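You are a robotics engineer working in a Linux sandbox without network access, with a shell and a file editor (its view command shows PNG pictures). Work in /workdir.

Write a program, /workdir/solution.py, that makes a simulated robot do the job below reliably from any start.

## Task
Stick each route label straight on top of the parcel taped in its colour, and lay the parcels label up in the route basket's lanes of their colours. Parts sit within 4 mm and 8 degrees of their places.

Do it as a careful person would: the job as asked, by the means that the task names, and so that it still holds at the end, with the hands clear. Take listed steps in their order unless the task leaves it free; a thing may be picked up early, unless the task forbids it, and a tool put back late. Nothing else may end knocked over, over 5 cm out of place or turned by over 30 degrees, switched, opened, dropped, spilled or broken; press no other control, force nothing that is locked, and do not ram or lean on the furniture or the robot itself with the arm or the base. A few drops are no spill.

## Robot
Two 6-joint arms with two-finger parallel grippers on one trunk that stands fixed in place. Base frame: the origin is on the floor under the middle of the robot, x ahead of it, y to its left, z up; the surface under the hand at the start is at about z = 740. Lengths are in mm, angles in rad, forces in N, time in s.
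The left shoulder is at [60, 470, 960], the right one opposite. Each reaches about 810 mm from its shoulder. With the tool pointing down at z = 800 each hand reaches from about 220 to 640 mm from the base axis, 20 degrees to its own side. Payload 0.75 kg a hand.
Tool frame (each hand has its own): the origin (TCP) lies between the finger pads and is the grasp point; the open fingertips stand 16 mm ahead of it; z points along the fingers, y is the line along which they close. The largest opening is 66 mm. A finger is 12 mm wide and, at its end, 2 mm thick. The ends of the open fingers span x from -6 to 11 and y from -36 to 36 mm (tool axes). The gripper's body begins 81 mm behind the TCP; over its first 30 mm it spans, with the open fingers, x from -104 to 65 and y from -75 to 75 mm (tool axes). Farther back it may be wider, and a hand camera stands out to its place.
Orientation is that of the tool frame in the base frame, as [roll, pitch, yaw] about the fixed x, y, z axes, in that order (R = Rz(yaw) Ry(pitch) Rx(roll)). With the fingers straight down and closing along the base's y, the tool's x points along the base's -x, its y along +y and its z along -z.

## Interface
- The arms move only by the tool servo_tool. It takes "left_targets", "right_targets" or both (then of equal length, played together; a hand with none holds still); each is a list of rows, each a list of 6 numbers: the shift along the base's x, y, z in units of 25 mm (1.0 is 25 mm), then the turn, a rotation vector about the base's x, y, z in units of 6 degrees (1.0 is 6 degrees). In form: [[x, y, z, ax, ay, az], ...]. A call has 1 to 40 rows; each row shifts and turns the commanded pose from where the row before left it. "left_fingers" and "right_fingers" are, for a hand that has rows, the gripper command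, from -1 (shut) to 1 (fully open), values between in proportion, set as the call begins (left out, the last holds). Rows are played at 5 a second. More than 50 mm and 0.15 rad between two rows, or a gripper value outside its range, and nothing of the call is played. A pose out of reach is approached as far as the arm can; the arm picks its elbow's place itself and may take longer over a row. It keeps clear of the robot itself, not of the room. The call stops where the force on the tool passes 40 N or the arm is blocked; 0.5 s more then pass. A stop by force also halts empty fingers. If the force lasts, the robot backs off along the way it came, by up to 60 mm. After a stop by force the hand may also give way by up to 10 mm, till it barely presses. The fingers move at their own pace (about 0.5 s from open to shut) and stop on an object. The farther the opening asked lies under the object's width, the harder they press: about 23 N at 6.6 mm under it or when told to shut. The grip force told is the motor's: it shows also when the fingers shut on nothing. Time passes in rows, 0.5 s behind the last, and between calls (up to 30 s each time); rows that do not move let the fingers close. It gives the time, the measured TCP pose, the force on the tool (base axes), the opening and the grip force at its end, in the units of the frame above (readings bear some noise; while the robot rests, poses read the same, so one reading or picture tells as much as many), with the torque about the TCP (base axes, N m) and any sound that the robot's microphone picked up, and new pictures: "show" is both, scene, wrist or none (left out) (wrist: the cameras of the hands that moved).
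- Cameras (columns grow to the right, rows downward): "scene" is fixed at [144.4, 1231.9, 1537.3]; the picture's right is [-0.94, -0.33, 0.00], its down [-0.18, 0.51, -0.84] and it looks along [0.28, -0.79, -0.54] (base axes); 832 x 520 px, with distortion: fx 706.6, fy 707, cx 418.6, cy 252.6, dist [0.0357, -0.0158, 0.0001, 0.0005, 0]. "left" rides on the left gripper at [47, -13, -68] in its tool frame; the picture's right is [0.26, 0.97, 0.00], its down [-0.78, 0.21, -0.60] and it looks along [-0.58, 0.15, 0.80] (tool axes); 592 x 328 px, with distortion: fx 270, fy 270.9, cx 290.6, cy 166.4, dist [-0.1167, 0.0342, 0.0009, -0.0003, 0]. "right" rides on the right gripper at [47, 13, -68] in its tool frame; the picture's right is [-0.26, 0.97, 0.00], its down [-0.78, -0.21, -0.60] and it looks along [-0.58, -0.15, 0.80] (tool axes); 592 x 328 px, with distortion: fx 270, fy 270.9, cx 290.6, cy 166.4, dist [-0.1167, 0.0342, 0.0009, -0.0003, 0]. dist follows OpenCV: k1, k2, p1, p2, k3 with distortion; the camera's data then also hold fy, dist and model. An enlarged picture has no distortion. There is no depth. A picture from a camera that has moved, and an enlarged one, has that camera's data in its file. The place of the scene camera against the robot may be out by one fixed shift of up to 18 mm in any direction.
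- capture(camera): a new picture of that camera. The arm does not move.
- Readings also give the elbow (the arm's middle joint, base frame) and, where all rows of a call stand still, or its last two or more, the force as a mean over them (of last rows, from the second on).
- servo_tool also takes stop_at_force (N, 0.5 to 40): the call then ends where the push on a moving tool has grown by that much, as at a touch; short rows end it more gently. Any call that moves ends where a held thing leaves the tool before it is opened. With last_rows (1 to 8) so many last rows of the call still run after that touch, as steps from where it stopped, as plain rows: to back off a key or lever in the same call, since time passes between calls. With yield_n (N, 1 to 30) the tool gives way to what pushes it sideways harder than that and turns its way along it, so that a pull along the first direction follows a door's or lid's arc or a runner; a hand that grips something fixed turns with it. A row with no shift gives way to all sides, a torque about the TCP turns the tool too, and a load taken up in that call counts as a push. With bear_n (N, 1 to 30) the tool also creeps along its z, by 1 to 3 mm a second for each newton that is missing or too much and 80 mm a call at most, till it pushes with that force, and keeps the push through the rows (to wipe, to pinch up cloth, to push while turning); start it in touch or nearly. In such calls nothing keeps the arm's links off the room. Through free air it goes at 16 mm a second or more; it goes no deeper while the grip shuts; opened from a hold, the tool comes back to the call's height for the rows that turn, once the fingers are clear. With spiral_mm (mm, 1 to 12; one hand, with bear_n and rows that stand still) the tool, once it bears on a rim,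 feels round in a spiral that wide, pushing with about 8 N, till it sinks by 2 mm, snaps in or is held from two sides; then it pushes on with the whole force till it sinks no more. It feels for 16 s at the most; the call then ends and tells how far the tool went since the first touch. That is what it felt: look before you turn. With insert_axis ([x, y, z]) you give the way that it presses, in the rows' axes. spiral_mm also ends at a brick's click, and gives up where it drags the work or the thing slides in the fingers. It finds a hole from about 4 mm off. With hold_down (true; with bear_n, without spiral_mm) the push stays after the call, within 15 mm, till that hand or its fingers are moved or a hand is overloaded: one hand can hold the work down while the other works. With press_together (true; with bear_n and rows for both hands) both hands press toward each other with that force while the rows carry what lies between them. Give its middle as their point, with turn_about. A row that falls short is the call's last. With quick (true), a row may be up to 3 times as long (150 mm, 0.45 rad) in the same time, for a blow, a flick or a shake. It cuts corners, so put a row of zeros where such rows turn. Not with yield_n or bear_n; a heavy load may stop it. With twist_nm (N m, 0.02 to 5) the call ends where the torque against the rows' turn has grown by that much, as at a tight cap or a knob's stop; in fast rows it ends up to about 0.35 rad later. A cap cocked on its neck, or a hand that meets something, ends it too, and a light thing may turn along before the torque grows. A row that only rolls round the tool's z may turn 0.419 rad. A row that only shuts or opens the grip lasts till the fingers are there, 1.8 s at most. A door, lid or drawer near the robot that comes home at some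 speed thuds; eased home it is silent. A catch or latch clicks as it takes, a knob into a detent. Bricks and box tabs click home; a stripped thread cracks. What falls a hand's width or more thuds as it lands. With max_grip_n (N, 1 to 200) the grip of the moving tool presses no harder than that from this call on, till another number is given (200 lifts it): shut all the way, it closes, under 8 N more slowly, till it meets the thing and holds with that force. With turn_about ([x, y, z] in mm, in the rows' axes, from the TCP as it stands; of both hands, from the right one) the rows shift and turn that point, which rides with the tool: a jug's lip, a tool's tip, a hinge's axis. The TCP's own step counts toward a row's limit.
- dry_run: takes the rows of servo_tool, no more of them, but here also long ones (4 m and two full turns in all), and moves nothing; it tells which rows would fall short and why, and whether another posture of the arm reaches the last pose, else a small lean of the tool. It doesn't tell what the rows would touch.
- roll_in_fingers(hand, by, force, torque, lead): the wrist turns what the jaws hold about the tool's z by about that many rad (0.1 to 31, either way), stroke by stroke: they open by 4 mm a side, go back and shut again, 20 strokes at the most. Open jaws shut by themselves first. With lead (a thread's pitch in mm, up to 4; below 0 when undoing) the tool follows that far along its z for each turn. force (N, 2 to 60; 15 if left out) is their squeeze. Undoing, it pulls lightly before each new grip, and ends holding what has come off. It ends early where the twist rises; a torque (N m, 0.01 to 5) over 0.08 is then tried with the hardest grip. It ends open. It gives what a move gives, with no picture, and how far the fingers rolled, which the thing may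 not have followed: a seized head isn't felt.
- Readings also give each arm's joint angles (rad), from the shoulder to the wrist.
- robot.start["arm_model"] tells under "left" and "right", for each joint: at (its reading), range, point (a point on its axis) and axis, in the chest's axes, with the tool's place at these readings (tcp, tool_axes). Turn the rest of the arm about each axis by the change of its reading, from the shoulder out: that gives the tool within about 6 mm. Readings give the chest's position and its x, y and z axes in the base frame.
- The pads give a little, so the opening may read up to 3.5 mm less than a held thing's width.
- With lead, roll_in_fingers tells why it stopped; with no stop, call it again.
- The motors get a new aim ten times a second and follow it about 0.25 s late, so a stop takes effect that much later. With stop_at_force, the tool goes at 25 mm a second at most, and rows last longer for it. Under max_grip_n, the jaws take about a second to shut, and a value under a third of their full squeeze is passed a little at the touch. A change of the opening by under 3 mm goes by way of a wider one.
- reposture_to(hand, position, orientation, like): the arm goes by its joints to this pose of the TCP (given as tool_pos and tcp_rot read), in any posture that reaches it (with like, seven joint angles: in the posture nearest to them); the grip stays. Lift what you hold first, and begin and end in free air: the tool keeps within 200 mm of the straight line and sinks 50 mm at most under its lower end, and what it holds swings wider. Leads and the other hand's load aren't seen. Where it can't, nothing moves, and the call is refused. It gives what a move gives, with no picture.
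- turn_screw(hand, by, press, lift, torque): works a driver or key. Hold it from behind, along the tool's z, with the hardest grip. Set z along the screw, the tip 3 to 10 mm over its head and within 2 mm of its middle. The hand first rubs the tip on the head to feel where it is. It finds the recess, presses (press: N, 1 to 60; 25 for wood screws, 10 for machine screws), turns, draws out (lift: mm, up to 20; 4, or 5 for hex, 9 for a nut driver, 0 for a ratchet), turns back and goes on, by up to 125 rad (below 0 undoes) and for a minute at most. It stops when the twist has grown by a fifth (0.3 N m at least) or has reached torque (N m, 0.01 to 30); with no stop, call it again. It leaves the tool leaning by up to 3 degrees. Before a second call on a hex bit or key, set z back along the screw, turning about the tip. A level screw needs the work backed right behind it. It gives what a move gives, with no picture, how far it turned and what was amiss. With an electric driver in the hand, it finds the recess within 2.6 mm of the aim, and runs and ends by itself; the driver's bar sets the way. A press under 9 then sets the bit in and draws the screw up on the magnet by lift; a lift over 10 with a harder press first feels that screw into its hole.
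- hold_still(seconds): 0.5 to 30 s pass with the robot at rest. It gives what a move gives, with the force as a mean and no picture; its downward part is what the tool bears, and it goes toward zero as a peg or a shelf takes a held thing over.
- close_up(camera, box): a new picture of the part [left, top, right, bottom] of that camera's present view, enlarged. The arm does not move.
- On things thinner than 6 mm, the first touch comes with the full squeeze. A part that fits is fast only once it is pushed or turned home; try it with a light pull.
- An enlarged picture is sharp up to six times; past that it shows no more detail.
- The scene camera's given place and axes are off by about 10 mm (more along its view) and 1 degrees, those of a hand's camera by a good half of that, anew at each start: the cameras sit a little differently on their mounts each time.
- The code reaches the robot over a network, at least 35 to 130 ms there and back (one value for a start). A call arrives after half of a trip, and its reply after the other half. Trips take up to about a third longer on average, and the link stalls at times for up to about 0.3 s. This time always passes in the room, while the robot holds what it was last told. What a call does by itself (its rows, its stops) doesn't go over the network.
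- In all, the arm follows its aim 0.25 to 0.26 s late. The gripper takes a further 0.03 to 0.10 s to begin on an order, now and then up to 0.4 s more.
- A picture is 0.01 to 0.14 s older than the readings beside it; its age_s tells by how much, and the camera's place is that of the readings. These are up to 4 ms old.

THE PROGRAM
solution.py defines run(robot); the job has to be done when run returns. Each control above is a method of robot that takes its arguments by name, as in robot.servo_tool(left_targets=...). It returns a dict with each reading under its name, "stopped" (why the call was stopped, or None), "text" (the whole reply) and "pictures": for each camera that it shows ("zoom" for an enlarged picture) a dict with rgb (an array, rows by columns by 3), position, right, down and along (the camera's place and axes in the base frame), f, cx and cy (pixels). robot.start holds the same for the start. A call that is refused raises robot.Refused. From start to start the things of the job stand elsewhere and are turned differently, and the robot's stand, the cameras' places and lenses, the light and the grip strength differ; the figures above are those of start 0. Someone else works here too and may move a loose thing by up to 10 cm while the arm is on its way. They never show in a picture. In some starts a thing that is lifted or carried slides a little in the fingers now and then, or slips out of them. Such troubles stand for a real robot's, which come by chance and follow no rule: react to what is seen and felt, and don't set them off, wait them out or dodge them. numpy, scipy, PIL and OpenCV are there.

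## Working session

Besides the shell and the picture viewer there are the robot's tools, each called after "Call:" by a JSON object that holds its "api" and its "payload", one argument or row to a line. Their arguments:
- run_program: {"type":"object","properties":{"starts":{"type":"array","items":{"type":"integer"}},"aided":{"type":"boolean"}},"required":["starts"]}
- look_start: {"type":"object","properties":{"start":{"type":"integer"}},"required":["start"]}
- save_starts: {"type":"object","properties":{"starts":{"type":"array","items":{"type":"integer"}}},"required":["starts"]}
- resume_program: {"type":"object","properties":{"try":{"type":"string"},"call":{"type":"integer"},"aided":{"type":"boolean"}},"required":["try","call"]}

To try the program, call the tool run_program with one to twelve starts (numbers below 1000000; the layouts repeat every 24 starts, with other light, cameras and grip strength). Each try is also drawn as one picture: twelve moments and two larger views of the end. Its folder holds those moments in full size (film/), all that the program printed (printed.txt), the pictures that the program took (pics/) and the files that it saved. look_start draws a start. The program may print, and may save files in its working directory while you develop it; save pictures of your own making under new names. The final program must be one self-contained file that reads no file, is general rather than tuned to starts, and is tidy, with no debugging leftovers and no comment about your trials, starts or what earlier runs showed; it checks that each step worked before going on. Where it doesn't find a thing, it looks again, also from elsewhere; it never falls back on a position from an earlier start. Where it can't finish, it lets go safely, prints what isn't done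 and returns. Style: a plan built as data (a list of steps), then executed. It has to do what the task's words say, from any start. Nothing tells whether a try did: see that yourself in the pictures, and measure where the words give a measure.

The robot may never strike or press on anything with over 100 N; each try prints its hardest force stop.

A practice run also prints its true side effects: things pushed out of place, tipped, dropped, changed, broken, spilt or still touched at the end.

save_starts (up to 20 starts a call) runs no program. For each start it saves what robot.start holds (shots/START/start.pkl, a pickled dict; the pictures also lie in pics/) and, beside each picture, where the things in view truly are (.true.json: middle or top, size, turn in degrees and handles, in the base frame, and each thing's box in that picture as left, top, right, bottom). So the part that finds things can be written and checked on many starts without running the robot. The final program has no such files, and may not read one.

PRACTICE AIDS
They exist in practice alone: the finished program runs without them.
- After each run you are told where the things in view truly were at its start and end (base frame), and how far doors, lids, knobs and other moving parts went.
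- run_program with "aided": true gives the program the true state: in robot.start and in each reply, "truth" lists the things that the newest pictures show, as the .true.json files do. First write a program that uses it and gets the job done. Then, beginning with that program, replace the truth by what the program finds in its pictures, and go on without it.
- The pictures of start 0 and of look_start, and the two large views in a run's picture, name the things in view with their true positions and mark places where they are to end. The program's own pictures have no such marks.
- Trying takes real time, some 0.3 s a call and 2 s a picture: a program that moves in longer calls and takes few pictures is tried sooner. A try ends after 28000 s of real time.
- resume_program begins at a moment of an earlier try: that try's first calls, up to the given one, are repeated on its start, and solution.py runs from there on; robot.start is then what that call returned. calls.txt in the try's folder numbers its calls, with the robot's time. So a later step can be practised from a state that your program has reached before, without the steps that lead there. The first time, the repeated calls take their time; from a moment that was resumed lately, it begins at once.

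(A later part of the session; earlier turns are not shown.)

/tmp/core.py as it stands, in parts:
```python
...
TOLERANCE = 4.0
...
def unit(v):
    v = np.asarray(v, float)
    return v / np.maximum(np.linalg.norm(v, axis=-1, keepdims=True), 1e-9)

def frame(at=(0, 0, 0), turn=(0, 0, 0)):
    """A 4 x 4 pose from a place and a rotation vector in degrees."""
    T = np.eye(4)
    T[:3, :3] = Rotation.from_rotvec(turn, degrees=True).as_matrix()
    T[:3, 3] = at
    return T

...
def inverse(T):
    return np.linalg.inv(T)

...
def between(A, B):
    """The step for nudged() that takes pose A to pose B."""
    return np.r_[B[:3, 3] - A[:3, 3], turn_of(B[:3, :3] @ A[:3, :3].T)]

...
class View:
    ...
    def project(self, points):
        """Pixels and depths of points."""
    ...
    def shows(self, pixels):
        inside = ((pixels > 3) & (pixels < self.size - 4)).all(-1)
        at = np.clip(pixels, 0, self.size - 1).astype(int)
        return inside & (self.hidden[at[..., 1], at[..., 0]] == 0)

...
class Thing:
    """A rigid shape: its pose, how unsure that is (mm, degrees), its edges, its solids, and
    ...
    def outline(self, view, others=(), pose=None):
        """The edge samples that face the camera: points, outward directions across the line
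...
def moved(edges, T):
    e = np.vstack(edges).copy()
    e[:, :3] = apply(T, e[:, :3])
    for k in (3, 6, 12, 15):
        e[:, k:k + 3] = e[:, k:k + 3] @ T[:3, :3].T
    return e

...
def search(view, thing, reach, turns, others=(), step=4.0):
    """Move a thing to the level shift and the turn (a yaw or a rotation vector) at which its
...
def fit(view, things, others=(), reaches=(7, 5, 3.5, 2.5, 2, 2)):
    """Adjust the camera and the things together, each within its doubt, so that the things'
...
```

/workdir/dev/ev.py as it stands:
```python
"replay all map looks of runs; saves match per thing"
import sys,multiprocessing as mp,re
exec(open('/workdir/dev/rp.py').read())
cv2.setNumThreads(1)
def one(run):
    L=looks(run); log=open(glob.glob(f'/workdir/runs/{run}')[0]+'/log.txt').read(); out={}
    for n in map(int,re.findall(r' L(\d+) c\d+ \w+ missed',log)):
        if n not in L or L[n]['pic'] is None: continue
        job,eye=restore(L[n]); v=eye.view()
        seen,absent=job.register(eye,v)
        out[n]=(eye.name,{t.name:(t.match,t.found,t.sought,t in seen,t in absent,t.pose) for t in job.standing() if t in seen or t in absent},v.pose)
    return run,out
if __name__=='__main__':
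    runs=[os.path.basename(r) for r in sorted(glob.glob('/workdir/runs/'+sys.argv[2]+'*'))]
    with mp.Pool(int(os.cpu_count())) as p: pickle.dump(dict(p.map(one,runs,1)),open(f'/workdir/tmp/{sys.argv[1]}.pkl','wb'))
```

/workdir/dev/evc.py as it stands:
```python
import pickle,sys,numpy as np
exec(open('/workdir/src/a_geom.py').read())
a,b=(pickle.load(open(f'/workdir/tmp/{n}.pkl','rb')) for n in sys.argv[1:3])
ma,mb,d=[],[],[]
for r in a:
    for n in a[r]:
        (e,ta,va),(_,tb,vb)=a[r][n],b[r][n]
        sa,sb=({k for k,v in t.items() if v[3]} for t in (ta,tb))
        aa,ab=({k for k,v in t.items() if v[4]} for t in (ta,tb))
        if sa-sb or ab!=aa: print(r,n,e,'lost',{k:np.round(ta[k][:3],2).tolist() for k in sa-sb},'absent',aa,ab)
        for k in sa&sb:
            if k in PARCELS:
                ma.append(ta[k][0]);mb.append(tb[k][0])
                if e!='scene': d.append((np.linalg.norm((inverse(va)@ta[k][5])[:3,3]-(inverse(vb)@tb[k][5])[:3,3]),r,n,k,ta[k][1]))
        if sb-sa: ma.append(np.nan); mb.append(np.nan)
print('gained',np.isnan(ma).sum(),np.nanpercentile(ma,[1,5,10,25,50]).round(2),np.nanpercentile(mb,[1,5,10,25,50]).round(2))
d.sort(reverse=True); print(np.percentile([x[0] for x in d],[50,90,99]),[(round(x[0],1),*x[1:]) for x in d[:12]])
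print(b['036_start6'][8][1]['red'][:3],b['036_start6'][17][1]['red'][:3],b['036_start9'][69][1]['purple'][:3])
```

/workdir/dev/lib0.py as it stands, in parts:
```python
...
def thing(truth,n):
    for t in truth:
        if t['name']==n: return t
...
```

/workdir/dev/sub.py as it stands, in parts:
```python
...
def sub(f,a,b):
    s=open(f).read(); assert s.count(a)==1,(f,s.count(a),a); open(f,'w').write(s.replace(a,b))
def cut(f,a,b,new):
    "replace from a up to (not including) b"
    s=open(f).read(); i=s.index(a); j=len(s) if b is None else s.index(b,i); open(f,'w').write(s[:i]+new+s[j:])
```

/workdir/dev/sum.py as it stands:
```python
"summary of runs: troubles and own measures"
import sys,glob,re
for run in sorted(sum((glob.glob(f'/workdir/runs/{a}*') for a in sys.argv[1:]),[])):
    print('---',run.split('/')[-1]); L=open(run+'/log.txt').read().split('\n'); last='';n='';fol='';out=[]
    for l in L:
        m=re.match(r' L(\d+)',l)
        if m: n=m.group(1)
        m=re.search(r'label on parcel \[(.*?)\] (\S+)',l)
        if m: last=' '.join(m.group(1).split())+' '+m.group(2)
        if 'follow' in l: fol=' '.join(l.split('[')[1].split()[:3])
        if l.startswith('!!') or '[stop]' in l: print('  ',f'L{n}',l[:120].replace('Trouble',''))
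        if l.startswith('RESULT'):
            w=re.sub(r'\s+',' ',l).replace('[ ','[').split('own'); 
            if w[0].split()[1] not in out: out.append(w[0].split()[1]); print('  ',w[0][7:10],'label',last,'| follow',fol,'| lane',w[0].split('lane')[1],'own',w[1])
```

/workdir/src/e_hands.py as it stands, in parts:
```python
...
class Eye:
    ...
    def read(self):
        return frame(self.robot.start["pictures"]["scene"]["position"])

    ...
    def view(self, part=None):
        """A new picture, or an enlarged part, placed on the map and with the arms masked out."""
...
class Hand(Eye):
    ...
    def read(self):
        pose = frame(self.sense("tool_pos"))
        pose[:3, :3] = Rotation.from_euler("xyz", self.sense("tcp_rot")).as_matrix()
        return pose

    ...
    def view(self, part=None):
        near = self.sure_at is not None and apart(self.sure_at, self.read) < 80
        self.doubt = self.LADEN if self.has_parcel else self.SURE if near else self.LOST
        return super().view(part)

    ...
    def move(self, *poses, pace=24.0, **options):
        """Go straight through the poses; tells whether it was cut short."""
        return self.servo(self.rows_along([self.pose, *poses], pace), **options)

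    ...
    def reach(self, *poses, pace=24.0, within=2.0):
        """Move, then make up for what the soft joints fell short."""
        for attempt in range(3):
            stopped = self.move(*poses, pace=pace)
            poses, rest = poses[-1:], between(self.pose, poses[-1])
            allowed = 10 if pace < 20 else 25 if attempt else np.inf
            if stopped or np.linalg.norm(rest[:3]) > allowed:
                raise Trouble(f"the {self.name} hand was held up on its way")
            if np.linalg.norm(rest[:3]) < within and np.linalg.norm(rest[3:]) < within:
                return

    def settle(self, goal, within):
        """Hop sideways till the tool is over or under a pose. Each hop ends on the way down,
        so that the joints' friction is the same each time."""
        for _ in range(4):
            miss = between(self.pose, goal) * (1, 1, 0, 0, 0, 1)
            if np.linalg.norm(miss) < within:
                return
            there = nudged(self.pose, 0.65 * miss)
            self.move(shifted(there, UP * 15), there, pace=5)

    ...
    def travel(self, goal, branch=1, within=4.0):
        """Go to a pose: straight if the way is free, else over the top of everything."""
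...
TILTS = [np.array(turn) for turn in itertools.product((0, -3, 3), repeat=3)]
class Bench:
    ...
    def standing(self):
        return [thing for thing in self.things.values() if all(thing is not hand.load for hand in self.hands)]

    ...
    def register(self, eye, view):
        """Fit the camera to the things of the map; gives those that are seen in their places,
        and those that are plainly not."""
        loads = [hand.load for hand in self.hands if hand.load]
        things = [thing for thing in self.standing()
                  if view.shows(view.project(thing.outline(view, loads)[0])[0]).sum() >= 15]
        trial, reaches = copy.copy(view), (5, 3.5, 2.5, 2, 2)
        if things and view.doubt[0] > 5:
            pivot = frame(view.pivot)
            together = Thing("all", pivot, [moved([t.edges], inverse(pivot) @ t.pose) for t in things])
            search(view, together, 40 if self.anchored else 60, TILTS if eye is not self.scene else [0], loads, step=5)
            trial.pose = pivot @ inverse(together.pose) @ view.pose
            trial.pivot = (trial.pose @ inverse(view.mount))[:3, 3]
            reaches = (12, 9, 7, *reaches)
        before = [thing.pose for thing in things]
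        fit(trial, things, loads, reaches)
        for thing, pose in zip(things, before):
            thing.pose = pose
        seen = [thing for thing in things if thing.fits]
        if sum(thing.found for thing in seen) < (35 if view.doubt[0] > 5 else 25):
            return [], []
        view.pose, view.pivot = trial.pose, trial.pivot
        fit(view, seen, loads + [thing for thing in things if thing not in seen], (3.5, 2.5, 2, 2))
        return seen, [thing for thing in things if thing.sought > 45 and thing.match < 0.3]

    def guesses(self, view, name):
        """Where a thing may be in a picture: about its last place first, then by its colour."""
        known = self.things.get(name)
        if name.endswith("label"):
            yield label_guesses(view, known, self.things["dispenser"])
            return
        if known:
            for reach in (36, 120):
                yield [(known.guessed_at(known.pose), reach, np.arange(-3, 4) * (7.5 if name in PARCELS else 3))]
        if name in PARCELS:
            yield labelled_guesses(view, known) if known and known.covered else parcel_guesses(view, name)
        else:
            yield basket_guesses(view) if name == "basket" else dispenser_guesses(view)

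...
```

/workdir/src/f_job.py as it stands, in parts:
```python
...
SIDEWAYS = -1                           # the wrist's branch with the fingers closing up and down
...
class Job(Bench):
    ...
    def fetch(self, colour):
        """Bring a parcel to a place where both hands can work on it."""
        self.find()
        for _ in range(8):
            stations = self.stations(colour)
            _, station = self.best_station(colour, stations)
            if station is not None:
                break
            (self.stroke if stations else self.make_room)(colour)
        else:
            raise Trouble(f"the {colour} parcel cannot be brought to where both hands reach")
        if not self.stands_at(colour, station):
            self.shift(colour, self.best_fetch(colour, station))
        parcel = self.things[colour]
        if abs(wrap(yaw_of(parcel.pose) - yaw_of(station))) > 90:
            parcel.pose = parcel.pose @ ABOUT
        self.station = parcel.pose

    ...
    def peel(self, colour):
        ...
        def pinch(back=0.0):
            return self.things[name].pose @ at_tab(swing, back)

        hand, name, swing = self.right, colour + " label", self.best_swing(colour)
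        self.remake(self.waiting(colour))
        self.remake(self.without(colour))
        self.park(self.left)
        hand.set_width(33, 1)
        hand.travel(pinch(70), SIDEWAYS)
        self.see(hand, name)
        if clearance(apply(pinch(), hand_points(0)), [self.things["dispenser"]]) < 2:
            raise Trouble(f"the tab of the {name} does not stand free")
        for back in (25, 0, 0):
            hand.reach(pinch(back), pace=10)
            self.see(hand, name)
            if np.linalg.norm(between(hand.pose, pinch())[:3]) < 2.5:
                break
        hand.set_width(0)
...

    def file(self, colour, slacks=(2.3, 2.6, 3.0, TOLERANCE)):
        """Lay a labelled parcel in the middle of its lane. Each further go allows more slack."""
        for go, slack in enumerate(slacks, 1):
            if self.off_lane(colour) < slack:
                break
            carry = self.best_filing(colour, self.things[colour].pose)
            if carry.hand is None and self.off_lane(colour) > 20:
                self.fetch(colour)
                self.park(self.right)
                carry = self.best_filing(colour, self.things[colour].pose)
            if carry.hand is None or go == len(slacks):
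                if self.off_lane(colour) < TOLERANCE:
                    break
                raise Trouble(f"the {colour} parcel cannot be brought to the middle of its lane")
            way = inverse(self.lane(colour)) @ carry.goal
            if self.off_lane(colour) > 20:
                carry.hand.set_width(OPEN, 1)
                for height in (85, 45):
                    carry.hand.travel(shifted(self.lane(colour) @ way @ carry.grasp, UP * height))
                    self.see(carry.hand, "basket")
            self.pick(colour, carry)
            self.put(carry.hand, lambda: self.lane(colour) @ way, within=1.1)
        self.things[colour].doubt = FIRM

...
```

View /workdir/tmp/a.png

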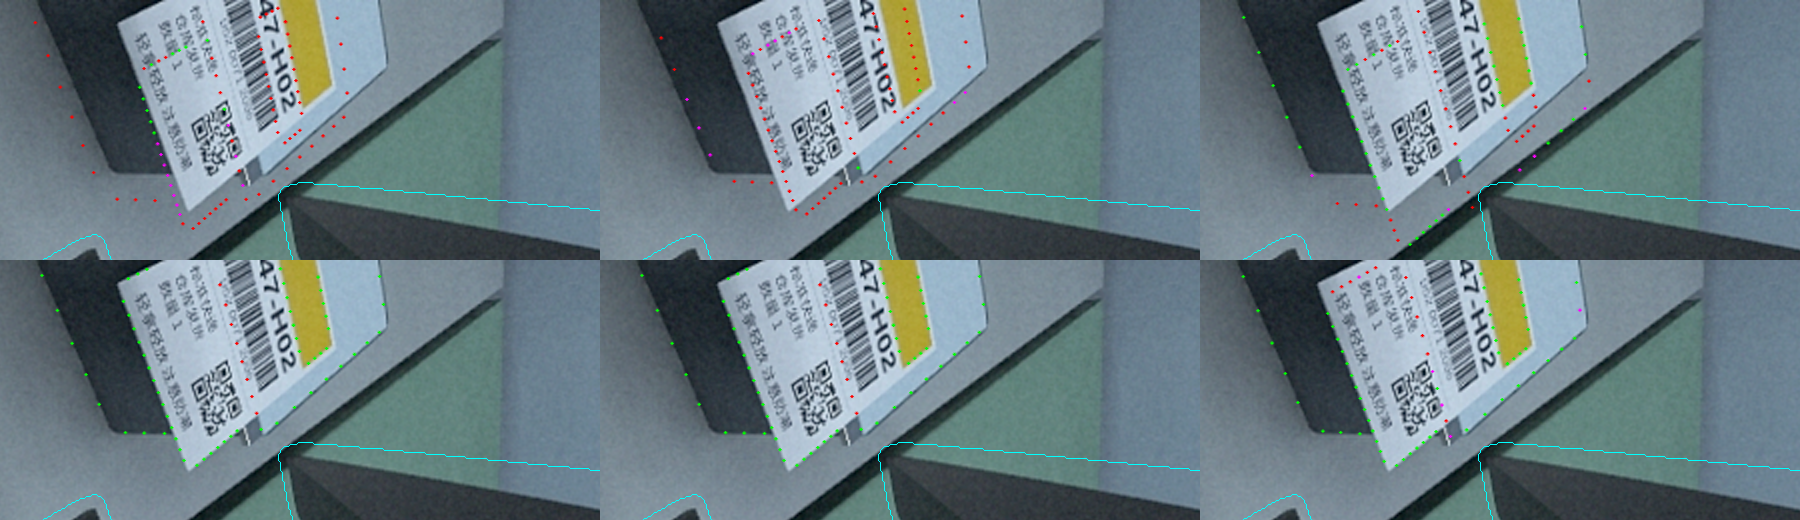

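```bash
cd /workdir; python3 dev/sum.py 042 | grep -v "^   ... label" ; grep -c steer runs/042_*/log.txt; grep -h steer runs/042_*/log.txt | cut -c1-220; echo; grep -A22 "== file orange" runs/042_start38/log.txt | cut -c1-200; grep -A12 "== inspect orange" runs/042_start38/log.txt | cut -c1-200
```

```text
--- 042_start10
--- 042_start17
--- 042_start29
--- 042_start34
--- 042_start35
--- 042_start38
   L139    [stop] 535 stopped in row 1 (right hand): the held thing left the tool; the commanded pose is now the measured one
   L139 !! fetch red ('the right hand was held up on its way') 
--- 042_start40
   L146 !! fetch green ('the green parcel cannot be brought to where both hands reach') 
--- 042_start41
   L73 !! fetch red ('the left camera does not see the red where it was') 
--- 042_start44
   L18 !! peel yellow ('the right camera does not see the yellow label where it was') 
   L21 !! peel yellow ('the right camera does not see the yellow label where it was') 
   L23 !! peel yellow ('the right camera does not see the yellow label where it was') 
   L25 !! peel yellow ('the yellow label has been moved') 
   L27 !! peel yellow ('the right camera does not see the yellow label where it was') 
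--- 042_start47
   L97 !! file orange ('the left hand was held up on its way') 
--- 042_start6
--- 042_start7
runs/042_start10/log.txt:5
runs/042_start17/log.txt:6
runs/042_start29/log.txt:0
runs/042_start34/log.txt:5
runs/042_start35/log.txt:1
runs/042_start38/log.txt:0
runs/042_start40/log.txt:1
runs/042_start41/log.txt:5
runs/042_start44/log.txt:0
runs/042_start47/log.txt:0
runs/042_start6/log.txt:4
runs/042_start7/log.txt:0
      [steer] right 51 53 [0.93, 0.483, 0.0, 1.52, 2.053, -0.909, -0.016] [0.82, 0.64, 0.0, 1.18, 0.79, 0.88, 0.32] [-0.0, -0.0, 0.0, -0.0, 0.02, 0.01, -0.01]
      [steer] right 186 189 [0.984, 0.675, 0.0, 1.194, 2.128, -1.028, -0.108] [0.76, 0.52, 0.0, 1.4, 0.82, 0.8, 0.2] [-0.01, -0.01, 0.0, 0.01, 0.03, 0.02, -0.01]
      [steer] right 317 320 [0.956, 0.787, 0.0, 1.049, 2.22, -0.513, -0.234] [1.1, 0.54, 0.0, 1.42, 0.93, 0.6, 0.63] [-0.0, -0.01, 0.0, -0.01, 0.01, 0.02, 0.02]
      [steer] right 451 453 [0.862, 0.344, 0.0, 1.77, 1.965, -0.822, 0.082] [0.97, 0.54, 0.0, 1.44, 0.95, 0.58, 0.16] [-0.0, 0.01, 0.0, -0.01, 0.0, 0.02, 0.01]
      [steer] right 584 586 [1.026, 0.934, 0.0, 0.733, 2.197, -1.171, -0.269] [1.02, 0.11, 0.0, 2.13, 1.52, 0.26, -0.29] [0.0, -0.02, 0.0, -0.0, -0.01, 0.0, 0.02]
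      [steer] right 48 49 [0.581, 0.234, 0.0, 1.93, 1.84, -0.349, -0.065] [0.96, 0.65, 0.0, 1.2, 0.79, 0.72, 0.45] [-0.02, -0.01, 0.0, 0.0, 0.03, 0.02, -0.01]
      [steer] right 187 188 [0.524, 0.222, 0.0, 1.962, 1.805, -0.468, -0.066] [0.96, 0.64, 0.0, 1.26, 0.88, 0.68, 0.18] [-0.02, 0.01, 0.0, -0.03, 0.02, 0.04, 0.01]
      [steer] right 325 328 [0.829, 0.417, 0.0, 1.649, 2.005, -0.586, -0.105] [0.81, 0.18, 0.0, 2.02, 1.32, 0.4, -0.11] [0.01, -0.01, 0.0, -0.0, -0.0, 0.01, -0.0]
      [steer] left 410 414 [0.949, 0.67, 0.0, 0.951, 0.075, 1.442, 2.229] [0.68, 0.83, 0.0, 0.66, -0.04, 1.54, -2.76] [-0.01, 0.07, 0.0, -0.11, 0.03, 0.08, -0.0]
      [steer] right 473 475 [0.71, 0.321, 0.0, 1.808, 1.936, -0.459, -0.086] [0.82, 0.2, 0.0, 1.98, 1.25, 0.43, -0.05] [-0.01, -0.0, 0.0, -0.01, -0.0, 0.02, 0.01]
      [steer] right 622 625 [0.93, 0.546, 0.0, 1.436, 2.096, -0.703, -0.166] [0.83, 0.19, 0.0, 1.99, 1.26, 0.39, -0.04] [-0.01, -0.01, 0.0, -0.0, 0.0, 0.01, -0.0]
      [steer] right 62 66 [0.857, 0.337, 0.0, 1.77, 1.976, -0.812, 0.075] [0.65, 0.54, 0.0, 1.36, 0.89, 0.97, 0.09] [-0.0, 0.01, 0.0, -0.01, 0.02, 0.02, 0.01]
      [steer] right 202 205 [0.925, 0.501, 0.0, 1.529, 2.039, -0.897, 0.016] [0.69, 0.51, 0.0, 1.49, 1.01, 0.83, -0.08] [-0.01, -0.0, 0.0, -0.01, 0.02, 0.03, -0.01]
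      [steer] right 342 345 [0.997, 0.78, 0.0, 1.033, 2.164, -0.901, -0.164] [0.8, 0.41, 0.0, 1.69, 1.14, 0.46, 0.14] [-0.0, -0.01, 0.0, 0.0, 0.01, 0.01, -0.0]
      [steer] right 509 512 [0.981, 0.679, 0.0, 1.206, 2.126, -1.011, -0.094] [0.69, 0.51, 0.0, 1.48, 1.0, 0.83, -0.08] [-0.01, -0.0, 0.0, -0.01, 0.02, 0.03, 0.01]
      [steer] right 642 644 [0.951, 0.789, 0.0, 1.047, 2.225, -0.506, -0.222] [0.84, 0.31, 0.0, 1.87, 1.41, 0.51, 0.04] [-0.01, -0.02, 0.0, -0.01, -0.02, 0.01, 0.04]
      [steer] left 265 267 [0.677, 0.283, 0.0, 1.627, 0.26, 1.227, 1.566] [0.65, 0.91, 0.0, 0.56, -0.21, 1.48, -2.51] [0.01, 0.13, 0.0, -0.28, 0.0, 0.22, 0.27]
      [steer] right 21 24 [0.916, 0.508, 0.0, 1.487, 2.077, -0.682, -0.108] [0.73, 0.68, 0.0, 1.18, 0.97, 0.99, 0.06] [-0.0, 0.0, 0.0, -0.01, 0.02, 0.02, 0.0]
      [steer] right 50 51 [0.585, 0.237, 0.0, 1.939, 1.78, -0.339, -0.01] [0.97, 0.6, 0.0, 1.29, 0.82, 0.66, 0.41] [-0.02, -0.01, 0.0, 0.0, 0.04, 0.01, -0.01]
      [steer] right 344 346 [0.838, 0.426, 0.0, 1.635, 1.991, -0.606, -0.084] [0.8, 0.4, 0.0, 1.64, 1.02, 0.68, 0.08] [-0.01, -0.01, 0.0, -0.01, 0.02, 0.04, 0.0]
      [steer] left 425 428 [0.894, 0.463, 0.0, 1.307, 0.059, 1.276, 2.41] [0.69, 0.85, 0.0, 0.63, -0.04, 1.56, -2.76] [0.02, 0.09, 0.0, -0.16, -0.05, 0.1, 0.01]
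      [steer] right 488 489 [0.719, 0.328, 0.0, 1.803, 1.904, -0.475, -0.052] [0.8, 0.4, 0.0, 1.69, 1.12, 0.65, -0.05] [-0.03, -0.01, 0.0, -0.0, 0.01, 0.04, 0.02]
      [steer] right 638 641 [0.934, 0.557, 0.0, 1.426, 2.077, -0.719, -0.14] [0.81, 0.4, 0.0, 1.67, 1.1, 0.65, -0.03] [-0.01, -0.01, 0.0, 0.01, 0.02, 0.02, -0.01]
      [steer] right 174 178 [0.948, 0.412, 0.0, 1.66, 2.08, -1.038, 0.236] [1.0, 0.55, 0.0, 1.42, 0.93, 0.56, 0.32] [-0.0, -0.0, 0.0, -0.0, 0.01, 0.01, -0.01]
      [steer] right 305 309 [0.895, 0.248, 0.0, 1.915, 2.019, -0.949, 0.305] [1.03, 0.61, 0.0, 1.31, 0.86, 0.57, 0.42] [-0.0, 0.0, 0.0, -0.0, 0.0, 0.01, -0.0]
      [steer] right 437 440 [0.984, 0.592, 0.0, 1.347, 2.15, -1.131, 0.124] [1.01, 0.55, 0.0, 1.41, 0.92, 0.55, 0.34] [-0.01, -0.01, 0.0, -0.0, 0.02, 0.02, -0.02]
      [steer] right 571 573 [0.991, 0.791, 0.0, 1.019, 2.18, -0.859, 0.024] [0.75, 0.23, 0.0, 1.98, 1.39, 0.58, -0.01] [-0.01, -0.02, 0.0, -0.01, -0.02, 0.01, 0.05]

== file orange t 505.0 c 351 wall 729
 L94 c357 left missed [] err [ 1.5  4.9  2.9 -1.9 -1.4 -0.5] bas:137/147~0.99 dis:55/55~1.00 pur:93/112~0.63 ora:64/73~0.62
 L95 c359 left missed [] err [ 1.9  5.2  1.1 -1.9 -1.3 -0.4] bas:117/126~0.99 dis:19/21~0.76 ora:23/23~1.00
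 L96 c363 left missed [] err [ 4.   2.1 -0.6 -1.7  1.1 -0.9] bas:15/15~1.00 gre:52/53~0.97 ora:139/143~0.92
 L97 c366 left missed [] err [ 2.6  2.8 -0.2 -2.2  0.8 -0.7] gre:47/47~1.00 ora:133/139~0.87
      settle 2.0 [-2.8 -0.6 34.6  0. ] -> [-0.4  0.9 34.5  0.2] 1 F [0.9, -2.0, 3.2]
 L98 c376 left missed [] err [ 1.6  5.3  0.6 -1.9 -1.2 -0.5] bas:19/30~0.63 dis:22/25~0.65 pur:71/71~1.00
 L99 c379 left missed [] err [ 2.4  4.8  0.6 -1.7 -1.2 -0.6] bas:26/29~0.92 pur:46/56~0.64
 L100 c381 left missed [] err [ 2.4  4.8  0.6 -1.7 -1.2 -0.6] 
      settle 2.5 [-0.8 -1.1 11.9 -0.3] -> [-0.8 -1.1 11.9 -0.3] 0 F [2.1, -0.9, 2.0]
 L101 c383 left missed [] err [ 2.3  4.6  0.  -1.7 -1.1 -0.4] bas:30/32~0.99
      settle 1.1 [1.  0.3 0.5 0. ] -> [1.  0.3 0.5 0. ] 0 F [-9.3, 4.5, 6.9]
 L102 c387 left missed [] err [ 2.6  4.4  0.7 -1.6 -1.  -0.3] bas:70/82~0.97 dis:24/27~0.66 pur:67/90~0.53 ora:137/148~0.75
RESULT orange label [-2.2  0.4  0.5  0. ] lane [ 4.1 -0.6  3.5  0. ] own [ 1.7 -0.4]
== fetch green t 548.1 c 387 wall 779
 L103 c388 scene missed [] err [16.5  1.4  7.6  0.7  0.6  0.1] bas:281/282~0.99 yel:123/134~0.88 gre:57/58~0.97 pur:102/114~0.79 ora:88/95~0.95
 L104 c391 left missed [] err [ 0.8  2.   2.3 -1.8 -0.2 -0.5] red:104/125~0.80 gre:99/107~0.69
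 L105 c395 left missed [] err [ 1.2  1.8  2.2 -1.7  0.3 -0.4] red:61/66~0.92 gre:95/95~1.00
      settle 1.8 [ 0.7 -0.7 32.   0.4] -> [ 0.7 -0.7 32.   0.4] 0 F [7.6, -10.2, -3.0]
 L106 c405 left missed [] err [ 8.4  5.2  1.4 -3.6 -0.   0.1] pur:68/69~0.97
 L107 c407 left missed [] err [ 8.4  5.2  1.4 -3.6 -0.   0.1] 
 L108 c409 left missed [] err [ 8.4  5.2  1.4 -3.6 -0.   0.1] 
      settle 2.5 [-2.2 -0.6 10.   0.1] -> [-2.2 -0.6 10.   0.1] 0 F [0.8, -1.6, 1.1]
--
== file orange (3.0, 3.0, 4.0) t 950.6 c 665 wall 1232
RESULT orange label [-2.2  0.4  0.5  0. ] lane [ 4.1 -0.6  3.5  0. ] own [ 1.4 -0.7]
== inspect green t 950.6 c 665 wall 1232
 L171 c670 left missed [] err [ 4.3  3.6  0.8 -1.6 -0.7 -0.6] bas:87/94~0.98 red:112/114~0.87 yel:103/104~1.00 gre:121/121~1.00 pur:74/87~0.71 ora:54/54~1.00
== file green (3.0, 3.0, 4.0) t 957.0 c 670 wall 1237
RESULT green label [-1.9 -0.6  0.  -0. ] lane [  0.   0.   4. 180.] own [-2.2  0.2]
== inspect red t 957.0 c 670 wall 1237
 L172 c672 left missed [] err [ 4.9  5.5 -0.8 -1.4 -1.3 -0.5] bas:73/77~0.97 red:141/141~1.00 yel:53/63~0.66 gre:46/46~1.00
== file red (3.0, 3.0, 4.0) t 959.6 c 672 wall 1240
RESULT red label [-0.3  1.   0.   0. ] lane [-1.   0.5  4.   0. ] own [-1.   0.8]
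== retire t 959.6 c 672 wall 1240
fetch ('red',) L139: the right hand was held up on its way
wall 1242 red L-0,1,0 P-1,0,0 yel L0,0,0 P1,0,0 gre L-2,-1,-0 P0,0,0 pur L-1,-1,1 P2,1,0 ora L-2,0,0 P4,-1,0
== inspect orange t 941.7 c 658 wall 1225
 L170 c665 left missed [] err [ 1.9  3.5 -0.3 -1.  -1.1 -0.4] bas:53/57~0.98 dis:13/19~0.68 gre:22/24~0.95 pur:74/89~0.63 ora:138/150~0.74
== file orange (3.0, 3.0, 4.0) t 950.6 c 665 wall 1232
RESULT orange label [-2.2  0.4  0.5  0. ] lane [ 4.1 -0.6  3.5  0. ] own [ 1.4 -0.7]
== inspect green t 950.6 c 665 wall 1232
 L171 c670 left missed [] err [ 4.3  3.6  0.8 -1.6 -0.7 -0.6] bas:87/94~0.98 red:112/114~0.87 yel:103/104~1.00 gre:121/121~1.00 pur:74/87~0.71 ora:54/54~1.00
== file green (3.0, 3.0, 4.0) t 957.0 c 670 wall 1237
RESULT green label [-1.9 -0.6  0.  -0. ] lane [  0.   0.   4. 180.] own [-2.2  0.2]
== inspect red t 957.0 c 670 wall 1237
 L172 c672 left missed [] err [ 4.9  5.5 -0.8 -1.4 -1.3 -0.5] bas:73/77~0.97 red:141/141~1.00 yel:53/63~0.66 gre:46/46~1.00
== file red (3.0, 3.0, 4.0) t 959.6 c 672 wall 1240
RESULT red label [-0.3  1.   0.   0. ] lane [-1.   0.5  4.   0. ] own [-1.   0.8]
== retire t 959.6 c 672 wall 1240
```

```bash
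cd /workdir; grep -B12 -A14 "!! fetch red" runs/042_start38/log.txt | cut -c1-330; echo ------; grep -B8 -A10 "!! file" runs/042_start47/log.txt | cut -c1-330; echo -----; grep -A48 "== fetch green" runs/042_start40/log.txt | cut -c1-160 | head -64
```

```text
left_elbow: [320.0, 378.0, 1092.3]
right_tool_pos: [373.2, 47.2, 804.3]
right_tcp_rot: [3.129, -0.248, 0.55]
right_wrist_force: [0.1, 0.2, 0.0]
right_ft_torque: [-0.09, 0.1, 0.05]
right_width: 0.0
right_grip_force: 15.2
right_joint angles: [1.07, 0.937, 0.0, 0.942, -0.154, 1.056, -2.559]
right_elbow: [193.1, -227.0, 1089.2]
right joints allow a turn about the tool's z of: [5.585, -0.349]
chest position: [0.1, -0.0, 960.3]
chest axes: [[1
!! fetch red Trouble('the right hand was held up on its way') 
== recover t 758.4 c 535 wall 1007
 L140 c545 scene missed ['red'] err [17.6 -0.6  9.6  0.8  0.8  0.2] bas:227/231~0.96 red:87/87~1.00 yel:103/118~0.73 gre:114/121~0.93 pur:97/111~0.79 ora:120/139~0.78
 L141 c550 scene missed [] err [15.1  2.6  8.1  0.7  0.5  0.1] bas:81/82~0.97 dis:189/191~0.98 red:116/125~0.81 gre:15/15~1.00 pur:89/101~0.74 ora:139/139~1.00
== fetch red t 784.1 c 550 wall 1028
 L142 c551 scene missed [] err [15.3  0.7  7.3  0.7  0.6  0.2] bas:262/266~0.97 dis:187/191~0.99 red:119/125~0.87 yel:106/118~0.76 gre:115/127~0.96 pur:99/111~0.79 ora:124/139~0.87
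== peel red t 784.1 c 551 wall 1035
 L143 c556 right missed [] err [ 2.2  8.7  1.9  0.4 -0.4 -0.1] dis:71/84~0.85 red:54/54~1.00
 L144 c559 right missed [] err [ 2.1  8.9  1.4  0.4 -0.6  0.1] dis:73/84~0.87 red:53/53~1.00
 L145 c561 right missed [] err [ 1.9  8.7  1.1  0.3 -0.6  0.2] dis:68/81~0.84 red:48/48~1.00
 L146 c564 right missed [] err [ 1.1  9.   0.7  0.1 -1.1  0.1] dis:33/33~1.00
== stick red t 805.6 c 564 wall 1058
 L147 c566 right missed [] err [ 1.6  9.8  5.2  0.7 -0.  -0.1] bas:38/42~0.90 red:100/111~0.88 ora:62/98~0.61
 L148 c570 left missed [] err [ 4.5  1.8  3.  -1.3 -0.5  0.5] red:82/83~0.99
 L149 c572 left missed [] err [ 4.1  2.2  2.3 -1.4 -0.6  0.6] red:82/85~0.96
------
right_ft_torque: [0.02, -0.02, -0.01]
right_width: 8.4
right_grip_force: 0.0
right_joint angles: [1.007, -0.29, 0.0, 2.519, 1.944, -0.822, 0.377]
right_elbow: [44.9, -494.0, 1264.1]
left joints allow a turn about the tool's z of: [0.524, -5.411]
chest position: [0.1, -0.1, 959.9]
ches
!! file orange Trouble('the left hand was held up on its way') 
== recover t 521.7 c 392 wall 776
 L98 c397 left missed [] err [ 0.7  3.8  0.5 -0.1 -1.5  1. ] gre:18/18~1.00 dis:34/35~0.89 red:37/37~1.00
 L99 c399 left missed [] err [ 0.8  4.1  1.1 -0.2 -1.5  1. ] red:32/32~1.00
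 L100 c403 left missed [] err [ 0.8  4.1  1.1 -0.2 -1.5  1. ] 
      settle 2.5 [ 2.1 -0.6 10.7 -0.2] -> [ 2.1 -0.6 10.7 -0.2] 0 F [-4.2, 7.5, 0.5]
 L101 c405 left missed [] err [ 0.8  4.1  1.1 -0.2 -1.5  1. ] 
      settle 4.0 [-0.3 -1.8  1.6  0.1] -> [-0.3 -1.8  1.6  0.1] 0 F [-1.2, 1.8, 7.6]
 L102 c409 left missed [] err [ 1.7  4.   0.6 -0.2 -1.3  1. ] gre:38/46~0.72 ora:125/136~0.80 dis:38/39~0.90 red:65/65~1.00
 L103 c417 scene missed [] err [-11.2  20.2  13.5   0.2   0.8   0.1] bas:162/166~0.88 yel:80/102~0.78 dis:135/136~0.98 red:32/35~0.90
== file orange t 546.1 c 417 wall 810
-----
== fetch green t 690.3 c 511 wall 925
 L130 c512 scene missed [] err [ -6.6 -11.4   2.6   0.4   0.5   0.2] bas:76/82~0.81 dis:161/162~0.98 gre:134/135~0.99 ora:23/27~0.62
== stroke green t 690.3 c 512 wall 930
 L131 c516 left missed [] err [-4.2 -2.8 -2.3  2.2 -1.  -2.6] gre:81/87~0.91
 L132 c523 left missed [] err [-4.2 -2.8 -2.2  2.6 -1.9 -2.6] gre:81/92~0.88
== stroke green t 710.9 c 523 wall 949
 L133 c528 left missed [] err [-3.7 -3.4 -1.3  2.8 -2.2 -2.2] gre:77/82~0.92
 L134 c536 left missed [] err [-3.7 -3.4 -1.9  3.1 -2.  -2.2] gre:92/97~0.95
== stroke green t 729.5 c 536 wall 966
 L135 c540 left missed [] err [-2.1 -2.5 -2.   3.3 -2.1 -1.7] gre:77/83~0.91
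 L136 c547 left missed [] err [-2.1 -2.5 -1.4  3.2 -1.8 -1.7] gre:91/97~0.94
== stroke green t 746.7 c 547 wall 984
 L137 c550 left missed [] err [-0.9 -2.6 -2.   3.3 -1.9 -1.6] gre:80/87~0.89
 L138 c558 left missed [] err [-1.7 -2.6 -1.2  3.2 -1.7 -1.7] gre:90/96~0.93
== stroke green t 763.7 c 558 wall 1000
 L139 c561 left missed [] err [ 0.4 -3.9 -2.5  3.3 -2.1 -1.6] gre:83/86~0.95
 L140 c569 left missed [] err [ 0.4 -3.8 -0.9  3.1 -1.7 -1.6] gre:91/96~0.95
== stroke green t 781.2 c 569 wall 1020
 L141 c573 left missed [] err [ 2.3 -4.7 -1.7  3.3 -2.1 -1.3] gre:72/77~0.92
 L142 c580 left missed [] err [ 2.3 -4.7 -0.9  3.2 -1.6 -1.3] gre:91/96~0.95
== stroke green t 797.6 c 580 wall 1039
 L143 c584 left missed [] err [ 4.9 -5.2 -2.6  3.5 -2.1 -1. ] gre:80/84~0.95
 L144 c591 left missed [] err [ 4.8 -5.2  0.   2.8 -1.5 -1. ] gre:91/96~0.95
== stroke green t 814.0 c 591 wall 1059
 L145 c594 left missed [] err [ 7.9 -8.6 -2.9  3.1 -2.1 -0.7] gre:84/86~0.97
 L146 c601 left missed [] err [ 7.9 -8.6 -0.5  2.6 -1.6 -0.7] gre:92/98~0.93
!! fetch green Trouble('the green parcel cannot be brought to where both hands reach') 
== recover t 829.8 c 601 wall 1073
 L147 c609 scene missed [] err [-4.  -9.5 -3.9  0.2  0.7  0.2] bas:206/232~0.84 dis:160/160~1.00 red:111/129~0.98 yel:82/106~0.79 gre:135/135~1.00 pur:102/127~0
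== fetch green t 839.6 c 609 wall 1083
 L148 c610 scene missed [] err [-3.4 -8.7 -5.   0.1  0.7  0.1] bas:207/232~0.85 dis:160/160~1.00 red:105/129~0.95 yel:81/106~0.79 gre:135/135~1.00 pur:102/127~0
== stroke green t 839.6 c 610 wall 1089
 L149 c614 left missed [] err [-4.  -2.7 -3.5  2.8 -2.2 -1.1] gre:84/88~0.91
 L150 c622 left missed [] err [-4.  -2.7 -1.7  3.4 -2.  -1.4] gre:88/88~1.00
 L151 c625 left missed [] err [-4.1  2.3 -7.7  3.6 -1.1 -0.3] dis:30/30~1.00 gre:113/113~1.00
 L152 c628 left missed [] err [-4.9  1.6 -8.2  3.3 -1.1 -0.9] dis:17/17~1.00 gre:116/116~1.00
      settle 1.8 [-3.2 -0.8 30.  -1. ] -> [ 0.  -0.7 32.7  0. ] 1 F [2.4, 0.1, 2.7]
 L153 c637 left missed [] err [-4.  -2.7 -1.7  3.4 -2.  -1.4] 
 L154 c639 left missed [] err [-4.  -2.7 -1.7  3.4 -2.  -1.4] 
 L155 c641 left missed [] err [-4.  -2.7 -1.7  3.4 -2.  -1.4] 
      settle 2.5 [-0.2 -0.6 10.4  0.3] -> [-0.2 -0.6 10.4  0.3] 0 F [0.1, -1.0, 1.2]
 L156 c643 left missed [] err [-4.  -2.7 -1.7  3.4 -2.  -1.4] 
      settle 4.0 [ 1.1  1.  -2.2  0.3] -> [ 1.1  1.  -2.2  0.3] 0 F [0.2, -2.1, 2.2]
 L157 c647 left missed [] err [-1.8 -5.2  5.9  0.7 -1.8 -1.9] dis:38/42~0.82 gre:95/95~1.00
== peel green t 894.4 c 647 wall 1143
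 L158 c652 right missed [] err [  0.4 -12.1  -1.6  -0.5   1.9  -2.6] dis:81/104~0.90 gre:51/54~0.88
 L159 c654 right missed [] err [  0.4 -12.3  -1.9  -0.3   1.5  -2.7] dis:87/109~0.80 gre:53/54~0.96
 L160 c658 right missed [] err [  0.5 -11.9  -2.1  -0.3   1.5  -2.6] dis:69/88~0.78 gre:49/50~0.95
 L161 c661 right missed [] err [ -2.3 -11.1  -3.9  -0.2   1.5  -2.4] dis:45/48~0.82
== stick green t 912.6 c 661 wall 1160
 L162 c663 right missed [] err [-3.9 -7.6  0.9 -1.5  1.5 -2.8] gre:134/136~0.98
 L163 c667 left missed [] err [-9.2  5.7 -3.9  1.5 -4.4 -1.8] gre:75/79~0.94
 L164 c670 left missed [] err [-8.5  3.8 -3.2  1.9 -3.5 -1.9] gre:90/92~0.97
 L165 c673   label on parcel [10.7  2.3] -0.2 m55/69 p38/38 true [10.7  1.3 37.   1. ]
 L166 c675   label on parcel [8.8 0.4] -0.5 m58/69 p38/40 true [ 8.5 -1.  30.   1. ]
      follow [ 1.6 -0.2 -0.3 -0.2  0.  -0.3]
      follow [ 0.3 -0.8 -2.9  0.1  0.  -0.3]
 L167 c679   label on parcel [ 6. -2.] -1.0 m50/50 p44/51 true [ 8.5 -3.2 18.   0. ]
      end_miss 30 [ 4.  -2.3  0. ]
      follow [ 2.1  0.  -3.4 -0.4  0.2  0. ]
 L168 c681   label on parcel [ 1.9 -1.3] -0.5 m50/50 p50/54 true [ 4.9 -1.4 16.   1. ]
      end_miss 26 [ 0.8 -1.2  0. ]
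      follow [ 1.2 -1.4 -2.6 -0.4  0.2  0. ]
 L169 c683   label on parcel [ 0.6 -1.6] -0.4 m50/50 p51/56 true [ 3.1 -2.7 15.   1. ]
```

```bash
cd /workdir; grep -B8 -A6 "HELD" runs/042_start47/log.txt | cut -c1-400; grep -n "^39[0-2]\|^38[6-9]" runs/042_start47/calls.txt | cut -c1-400; echo; grep -B3 -A8 "!! fetch red" runs/042_start41/log.txt | cut -c1-250; grep -h "short" runs/042_*/log.txt | cut -c1-200 | head -20
```

```text
 L93 c367 left missed [] err [ 1.  -0.4  0.2  0.9  0.2  1.6] bas:65/72~0.77 yel:12/13~0.81 gre:35/48~0.46 pur:110/125~0.85 ora:141/144~0.93 red:20/20~1.00
   label on parcel [-1.  -1.7] 0.3 m82/82 p141/144 true [-1.8 -1.3  0.5  0. ]
== file orange t 494.1 c 367 wall 744
 L94 c373 left missed [] err [ 0.4  6.   1.3 -0.1 -1.3  1.4] bas:121/136~0.98 gre:16/23~0.55 pur:77/78~0.98 ora:151/151~1.00 dis:22/28~0.66 red:41/42~0.88
 L95 c375 left missed [] err [ 1.4  4.4  1.9 -0.2 -1.3  1.2] bas:107/125~0.76 pur:51/53~0.93 ora:95/95~1.00 red:18/18~1.00
 L96 c379 left missed [] err [ 0.4  2.6  1.3  0.2 -1.6  1.2] gre:39/49~0.54 ora:130/142~0.82 dis:57/61~0.84 red:60/61~0.96
 L97 c383 left missed [] err [ 0.2  4.1  0.5 -0.  -1.4  1.3] gre:28/38~0.52 ora:125/131~0.90 red:54/54~1.00
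      settle 2.0 [ 0.4 -0.5 31.7 -0. ] -> [ 0.4 -0.5 31.7 -0. ] 0 F [-5.0, 6.8, 0.8]
      HELD [ 4.1 -4.2 11.3 -0.5 -1.  -0. ] [0.642, 0.981, 0.0, 0.737, -0.112, 1.335, -2.382] time: 521.7
left_tool_pos: [551.3, 130.1, 835.2]
left_tcp_rot: [-3.121, -0.138, 0.094]
left_wrist_force: [6.6, -3.9, -3.2]
left_ft_torque: [0.03, -0.04, -0.1]
left_width: 55.2
left_grip_force: 30.2
386:386 514.3 s servo_tool
387:387 515.9 s servo_tool
388:388 518.1 s servo_tool
389:389 519.4 s servo_tool
390:390 520.2 s servo_tool
391:391 520.9 s servo_tool
392:392 521.7 s servo_tool

 L71 c278 scene missed [] err [-10.7 -13.2  15.3   0.4  -0.2  -0.2] bas:152/170~0.83 dis:132/134~0.98 red:46/48~0.94 yel:58/72~0.82 gre:56/56~1.00 pur:132/143~0.79 ora:115/115~1.00
 L72 c283 left missed [] err [-0.1  3.9 -0.7  1.   1.3  1.2] dis:56/58~0.90 red:89/89~1.00 gre:96/96~1.00
 L73 c286 left missed ['red'] err [-1.3  3.4 -1.1  0.9  1.1  1.7] red:6/87~0.02 gre:48/60~0.54
!! fetch red Trouble('the left camera does not see the red where it was') 
== recover t 412.0 c 286 wall 633
 L74 c293 scene missed ['red'] err [-10.4 -13.3  14.2   0.4  -0.2  -0.1] bas:201/215~0.94 dis:243/245~0.99 red:0/50~0.00 yel:36/37~0.99 gre:113/114~0.99 pur:125/143~0.79 ora:56/56~1.00
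 L75 c297 scene missed [] err [-8.6 -9.  13.7  0.2 -0.1 -0.1] bas:101/102~0.97 dis:244/245~0.99 red:114/114~1.00 yel:85/86~1.00 gre:139/139~1.00
== fetch red t 435.5 c 297 wall 658
 L76 c298 scene missed [] err [ -8.2 -12.   12.4   0.3  -0.1  -0.2] bas:242/263~0.88 dis:244/245~1.00 red:105/113~0.92 yel:113/124~0.82 gre:130/139~0.92 pur:123/143~0.78 ora:115/115~1.00
 L77 c303 left missed [] err [-0.7  4.4  0.1  0.7  0.5  1.6] bas:37/37~1.00 dis:18/20~0.89 red:100/100~1.00 gre:103/103~1.00
 L78 c306 left missed [] err [-0.6  4.6 -0.   0.8  0.3  1.6] red:79/81~0.97 gre:59/63~0.91
      settle 2.0 [-0.5  3.  30.7  0.2] -> [ 0.7  0.8 30.3  0.4] 1 F [1.3, -1.4, 2.4]
   [short] 52 right hand out of reach, approached as far as the arm can: row 15 (row 15: the arm can't take that pose from this posture
   [short] 187 right hand out of reach, approached as far as the arm can: row 17 (row 17: the arm can't take that pose from this posture
   [short] 188 right hand out of reach, approached as far as the arm can: row 2 (row 2: the arm can't take that pose from this posture
   [short] 318 right hand out of reach, approached as far as the arm can: row 10 (row 10: the arm can't take that pose from this posture
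   [short] 319 right hand out of reach, approached as far as the arm can: row 1 (row 1: the arm can't take that pose from this posture
   [short] 452 right hand out of reach, approached as far as the arm can: row 14 (row 14: the arm can't take that pose from this posture
   [short] 585 right hand out of reach, approached as far as the arm can: row 20 (row 20: joint 4 at its end (1 is at the shoulder)
   [short] 326 right hand out of reach, approached as far as the arm can: row 11 (row 11: joint 4 at its end (1 is at the shoulder)
   [short] 327 right hand out of reach, approached as far as the arm can: row 3 (row 3: joint 4 at its end (1 is at the shoulder)
   [short] 474 right hand out of reach, approached as far as the arm can: row 8 (row 8: the arm can't take that pose from this posture
   [short] 623 right hand out of reach, approached as far as the arm can: row 12 (row 12: the arm can't take that pose from this posture
   [short] 624 right hand out of reach, approached as far as the arm can: row 2 (row 2: the arm can't take that pose from this posture
   [short] 63 right hand out of reach, approached as far as the arm can: row 14 (row 14: the arm can't take that pose from this posture
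   [short] 64 right hand out of reach, approached as far as the arm can: row 1 (row 1: the arm can't take that pose from this posture
   [short] 65 right hand out of reach, approached as far as the arm can: row 1 (row 1: the arm can't take that pose from this posture
   [short] 203 right hand out of reach, approached as far as the arm can: row 15 (row 15: the arm can't take that pose from this posture
   [short] 204 right hand out of reach, approached as far as the arm can: row 2 (row 2: joint 4 at its end (1 is at the shoulder)
   [short] 343 right hand out of reach, approached as far as the arm can: row 15 (row 15: the arm can't take that pose from this posture
   [short] 344 right hand out of reach, approached as far as the arm can: row 4 (row 4: joint 4 at its end (1 is at the shoulder)
   [short] 510 right hand out of reach, approached as far as the arm can: row 17 (row 17: the arm can't take that pose from this posture
```

```bash
cd /workdir; python3 dev/ev.py ev0 042_start4 >/dev/null 2>&1; cp -r src tmp/src_042; cat > /tmp/e.py <<'E'
exec(open('/workdir/dev/sub.py').read())
cut('e_hands.py','        loads = [hand.load for hand in self.hands if hand.load]\n        things = [thing for thing in self.standing()','    def guesses(self, view, name):','''        def attempt(reaches):
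            trial, twins = copy.copy(start), [copy.copy(thing) for thing in things]
            fit(trial, twins, loads, (*reaches, 5, 3.5, 2.5, 2, 2))
            return sum(twin.found for twin in twins if twin.fits), trial, twins

        loads = [hand.load for hand in self.hands if hand.load]
        things = [thing for thing in self.standing()
                  if view.shows(view.project(thing.outline(view, loads)[0])[0]).sum() >= 15]
        start, lost = copy.copy(view), view.doubt[0] > 5
        if things and lost:
            pivot = frame(view.pivot)
            together = Thing("all", pivot, [moved([t.edges], inverse(pivot) @ t.pose) for t in things])
            search(view, together, 40 if self.anchored else 60, TILTS if eye is not self.scene else [0], loads, step=5)
            start.pose = pivot @ inverse(together.pose) @ view.pose
            start.pivot = (start.pose @ inverse(view.mount))[:3, 3]
        found, trial, twins = max(map(attempt, [(12, 9, 7), ()] if lost else [()]), key=lambda entry: entry[0])
        if found < (35 if lost else 25):
            return [], []
        seen = [thing for thing, twin in zip(things, twins) if twin.fits]
        view.pose, view.pivot = trial.pose, trial.pivot
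        fit(view, seen, loads + [thing for thing in things if thing not in seen], (3.5, 2.5, 2, 2))
        return seen, [thing for thing, twin in zip(things, twins) if twin.sought > 45 and twin.match < 0.3]

''')
sub('e_hands.py','''        for _ in range(4):
            lowest = min(''','''        for _ in range(10):
            lowest = min(''')
sub('e_hands.py','''            stopped = self.move(*poses, pace=pace)
            poses, rest = poses[-1:], between(self.pose, poses[-1])
            allowed = 10 if pace < 20 else 25 if attempt else np.inf
            if stopped or np.linalg.norm(rest[:3]) > allowed:
''','''            way, stopped = unit(between(self.pose, poses[-1])[:3]), self.move(*poses, pace=pace)
            poses, rest = poses[-1:], between(self.pose, poses[-1])
            if stopped or rest[:3] @ way > (10 if pace < 20 else 25 if attempt else np.inf):
''')
sub('f_job.py','''        hand.travel(pinch(70), SIDEWAYS)
''','''        hand.travel(pinch(70 + 20 * (self.failed[name] % 3)) @ frame(turn=(0, 6, 0)), SIDEWAYS)
        self.failed[name] += 1
''')
sub('f_job.py','''        for _ in range(8):
            stations =''','''        for _ in range(12):
            stations =''')
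sub('f_job.py','slacks=(2.3, 2.6, 3.0, TOLERANCE)','slacks=(2.0, 2.5, 3.0, TOLERANCE)')
E
python3 /tmp/e.py; dev/b.sh x5; python3 dev/ev.py ev1 042_start4; sed -i '$d' dev/evc.py; python3 dev/evc.py ev0 ev1
```

```text
1978 lines
042_start40 138 left lost {} absent {'green'} set()
gained 4 [0.47 0.55 0.66 0.83 0.95] [0.47 0.55 0.66 0.83 0.95]
[0.         0.         0.00122584] [(np.float64(0.1), '042_start41', 15, 'orange', 56), (np.float64(0.0), '042_start41', 15, 'purple', 112), (np.float64(0.0), '042_start47', 171, 'green', 59), (np.float64(0.0), '042_start47', 138, 'yellow', 136), (np.float64(0.0), '042_start47', 171, 'yellow', 64), (np.float64(0.0), '042_start44', 4, 'green', 58), (np.float64(0.0), '042_start47', 138, 'orange', 72), (np.float64(0.0), '042_start47', 138, 'purple', 52), (np.float64(0.0), '042_start44', 4, 'orange', 12), (np.float64(0.0), '042_start44', 4, 'red', 101), (np.float64(0.0), '042_start44', 4, 'purple', 65), (np.float64(0.0), '042_start47', 184, 'yellow', 54)]
```

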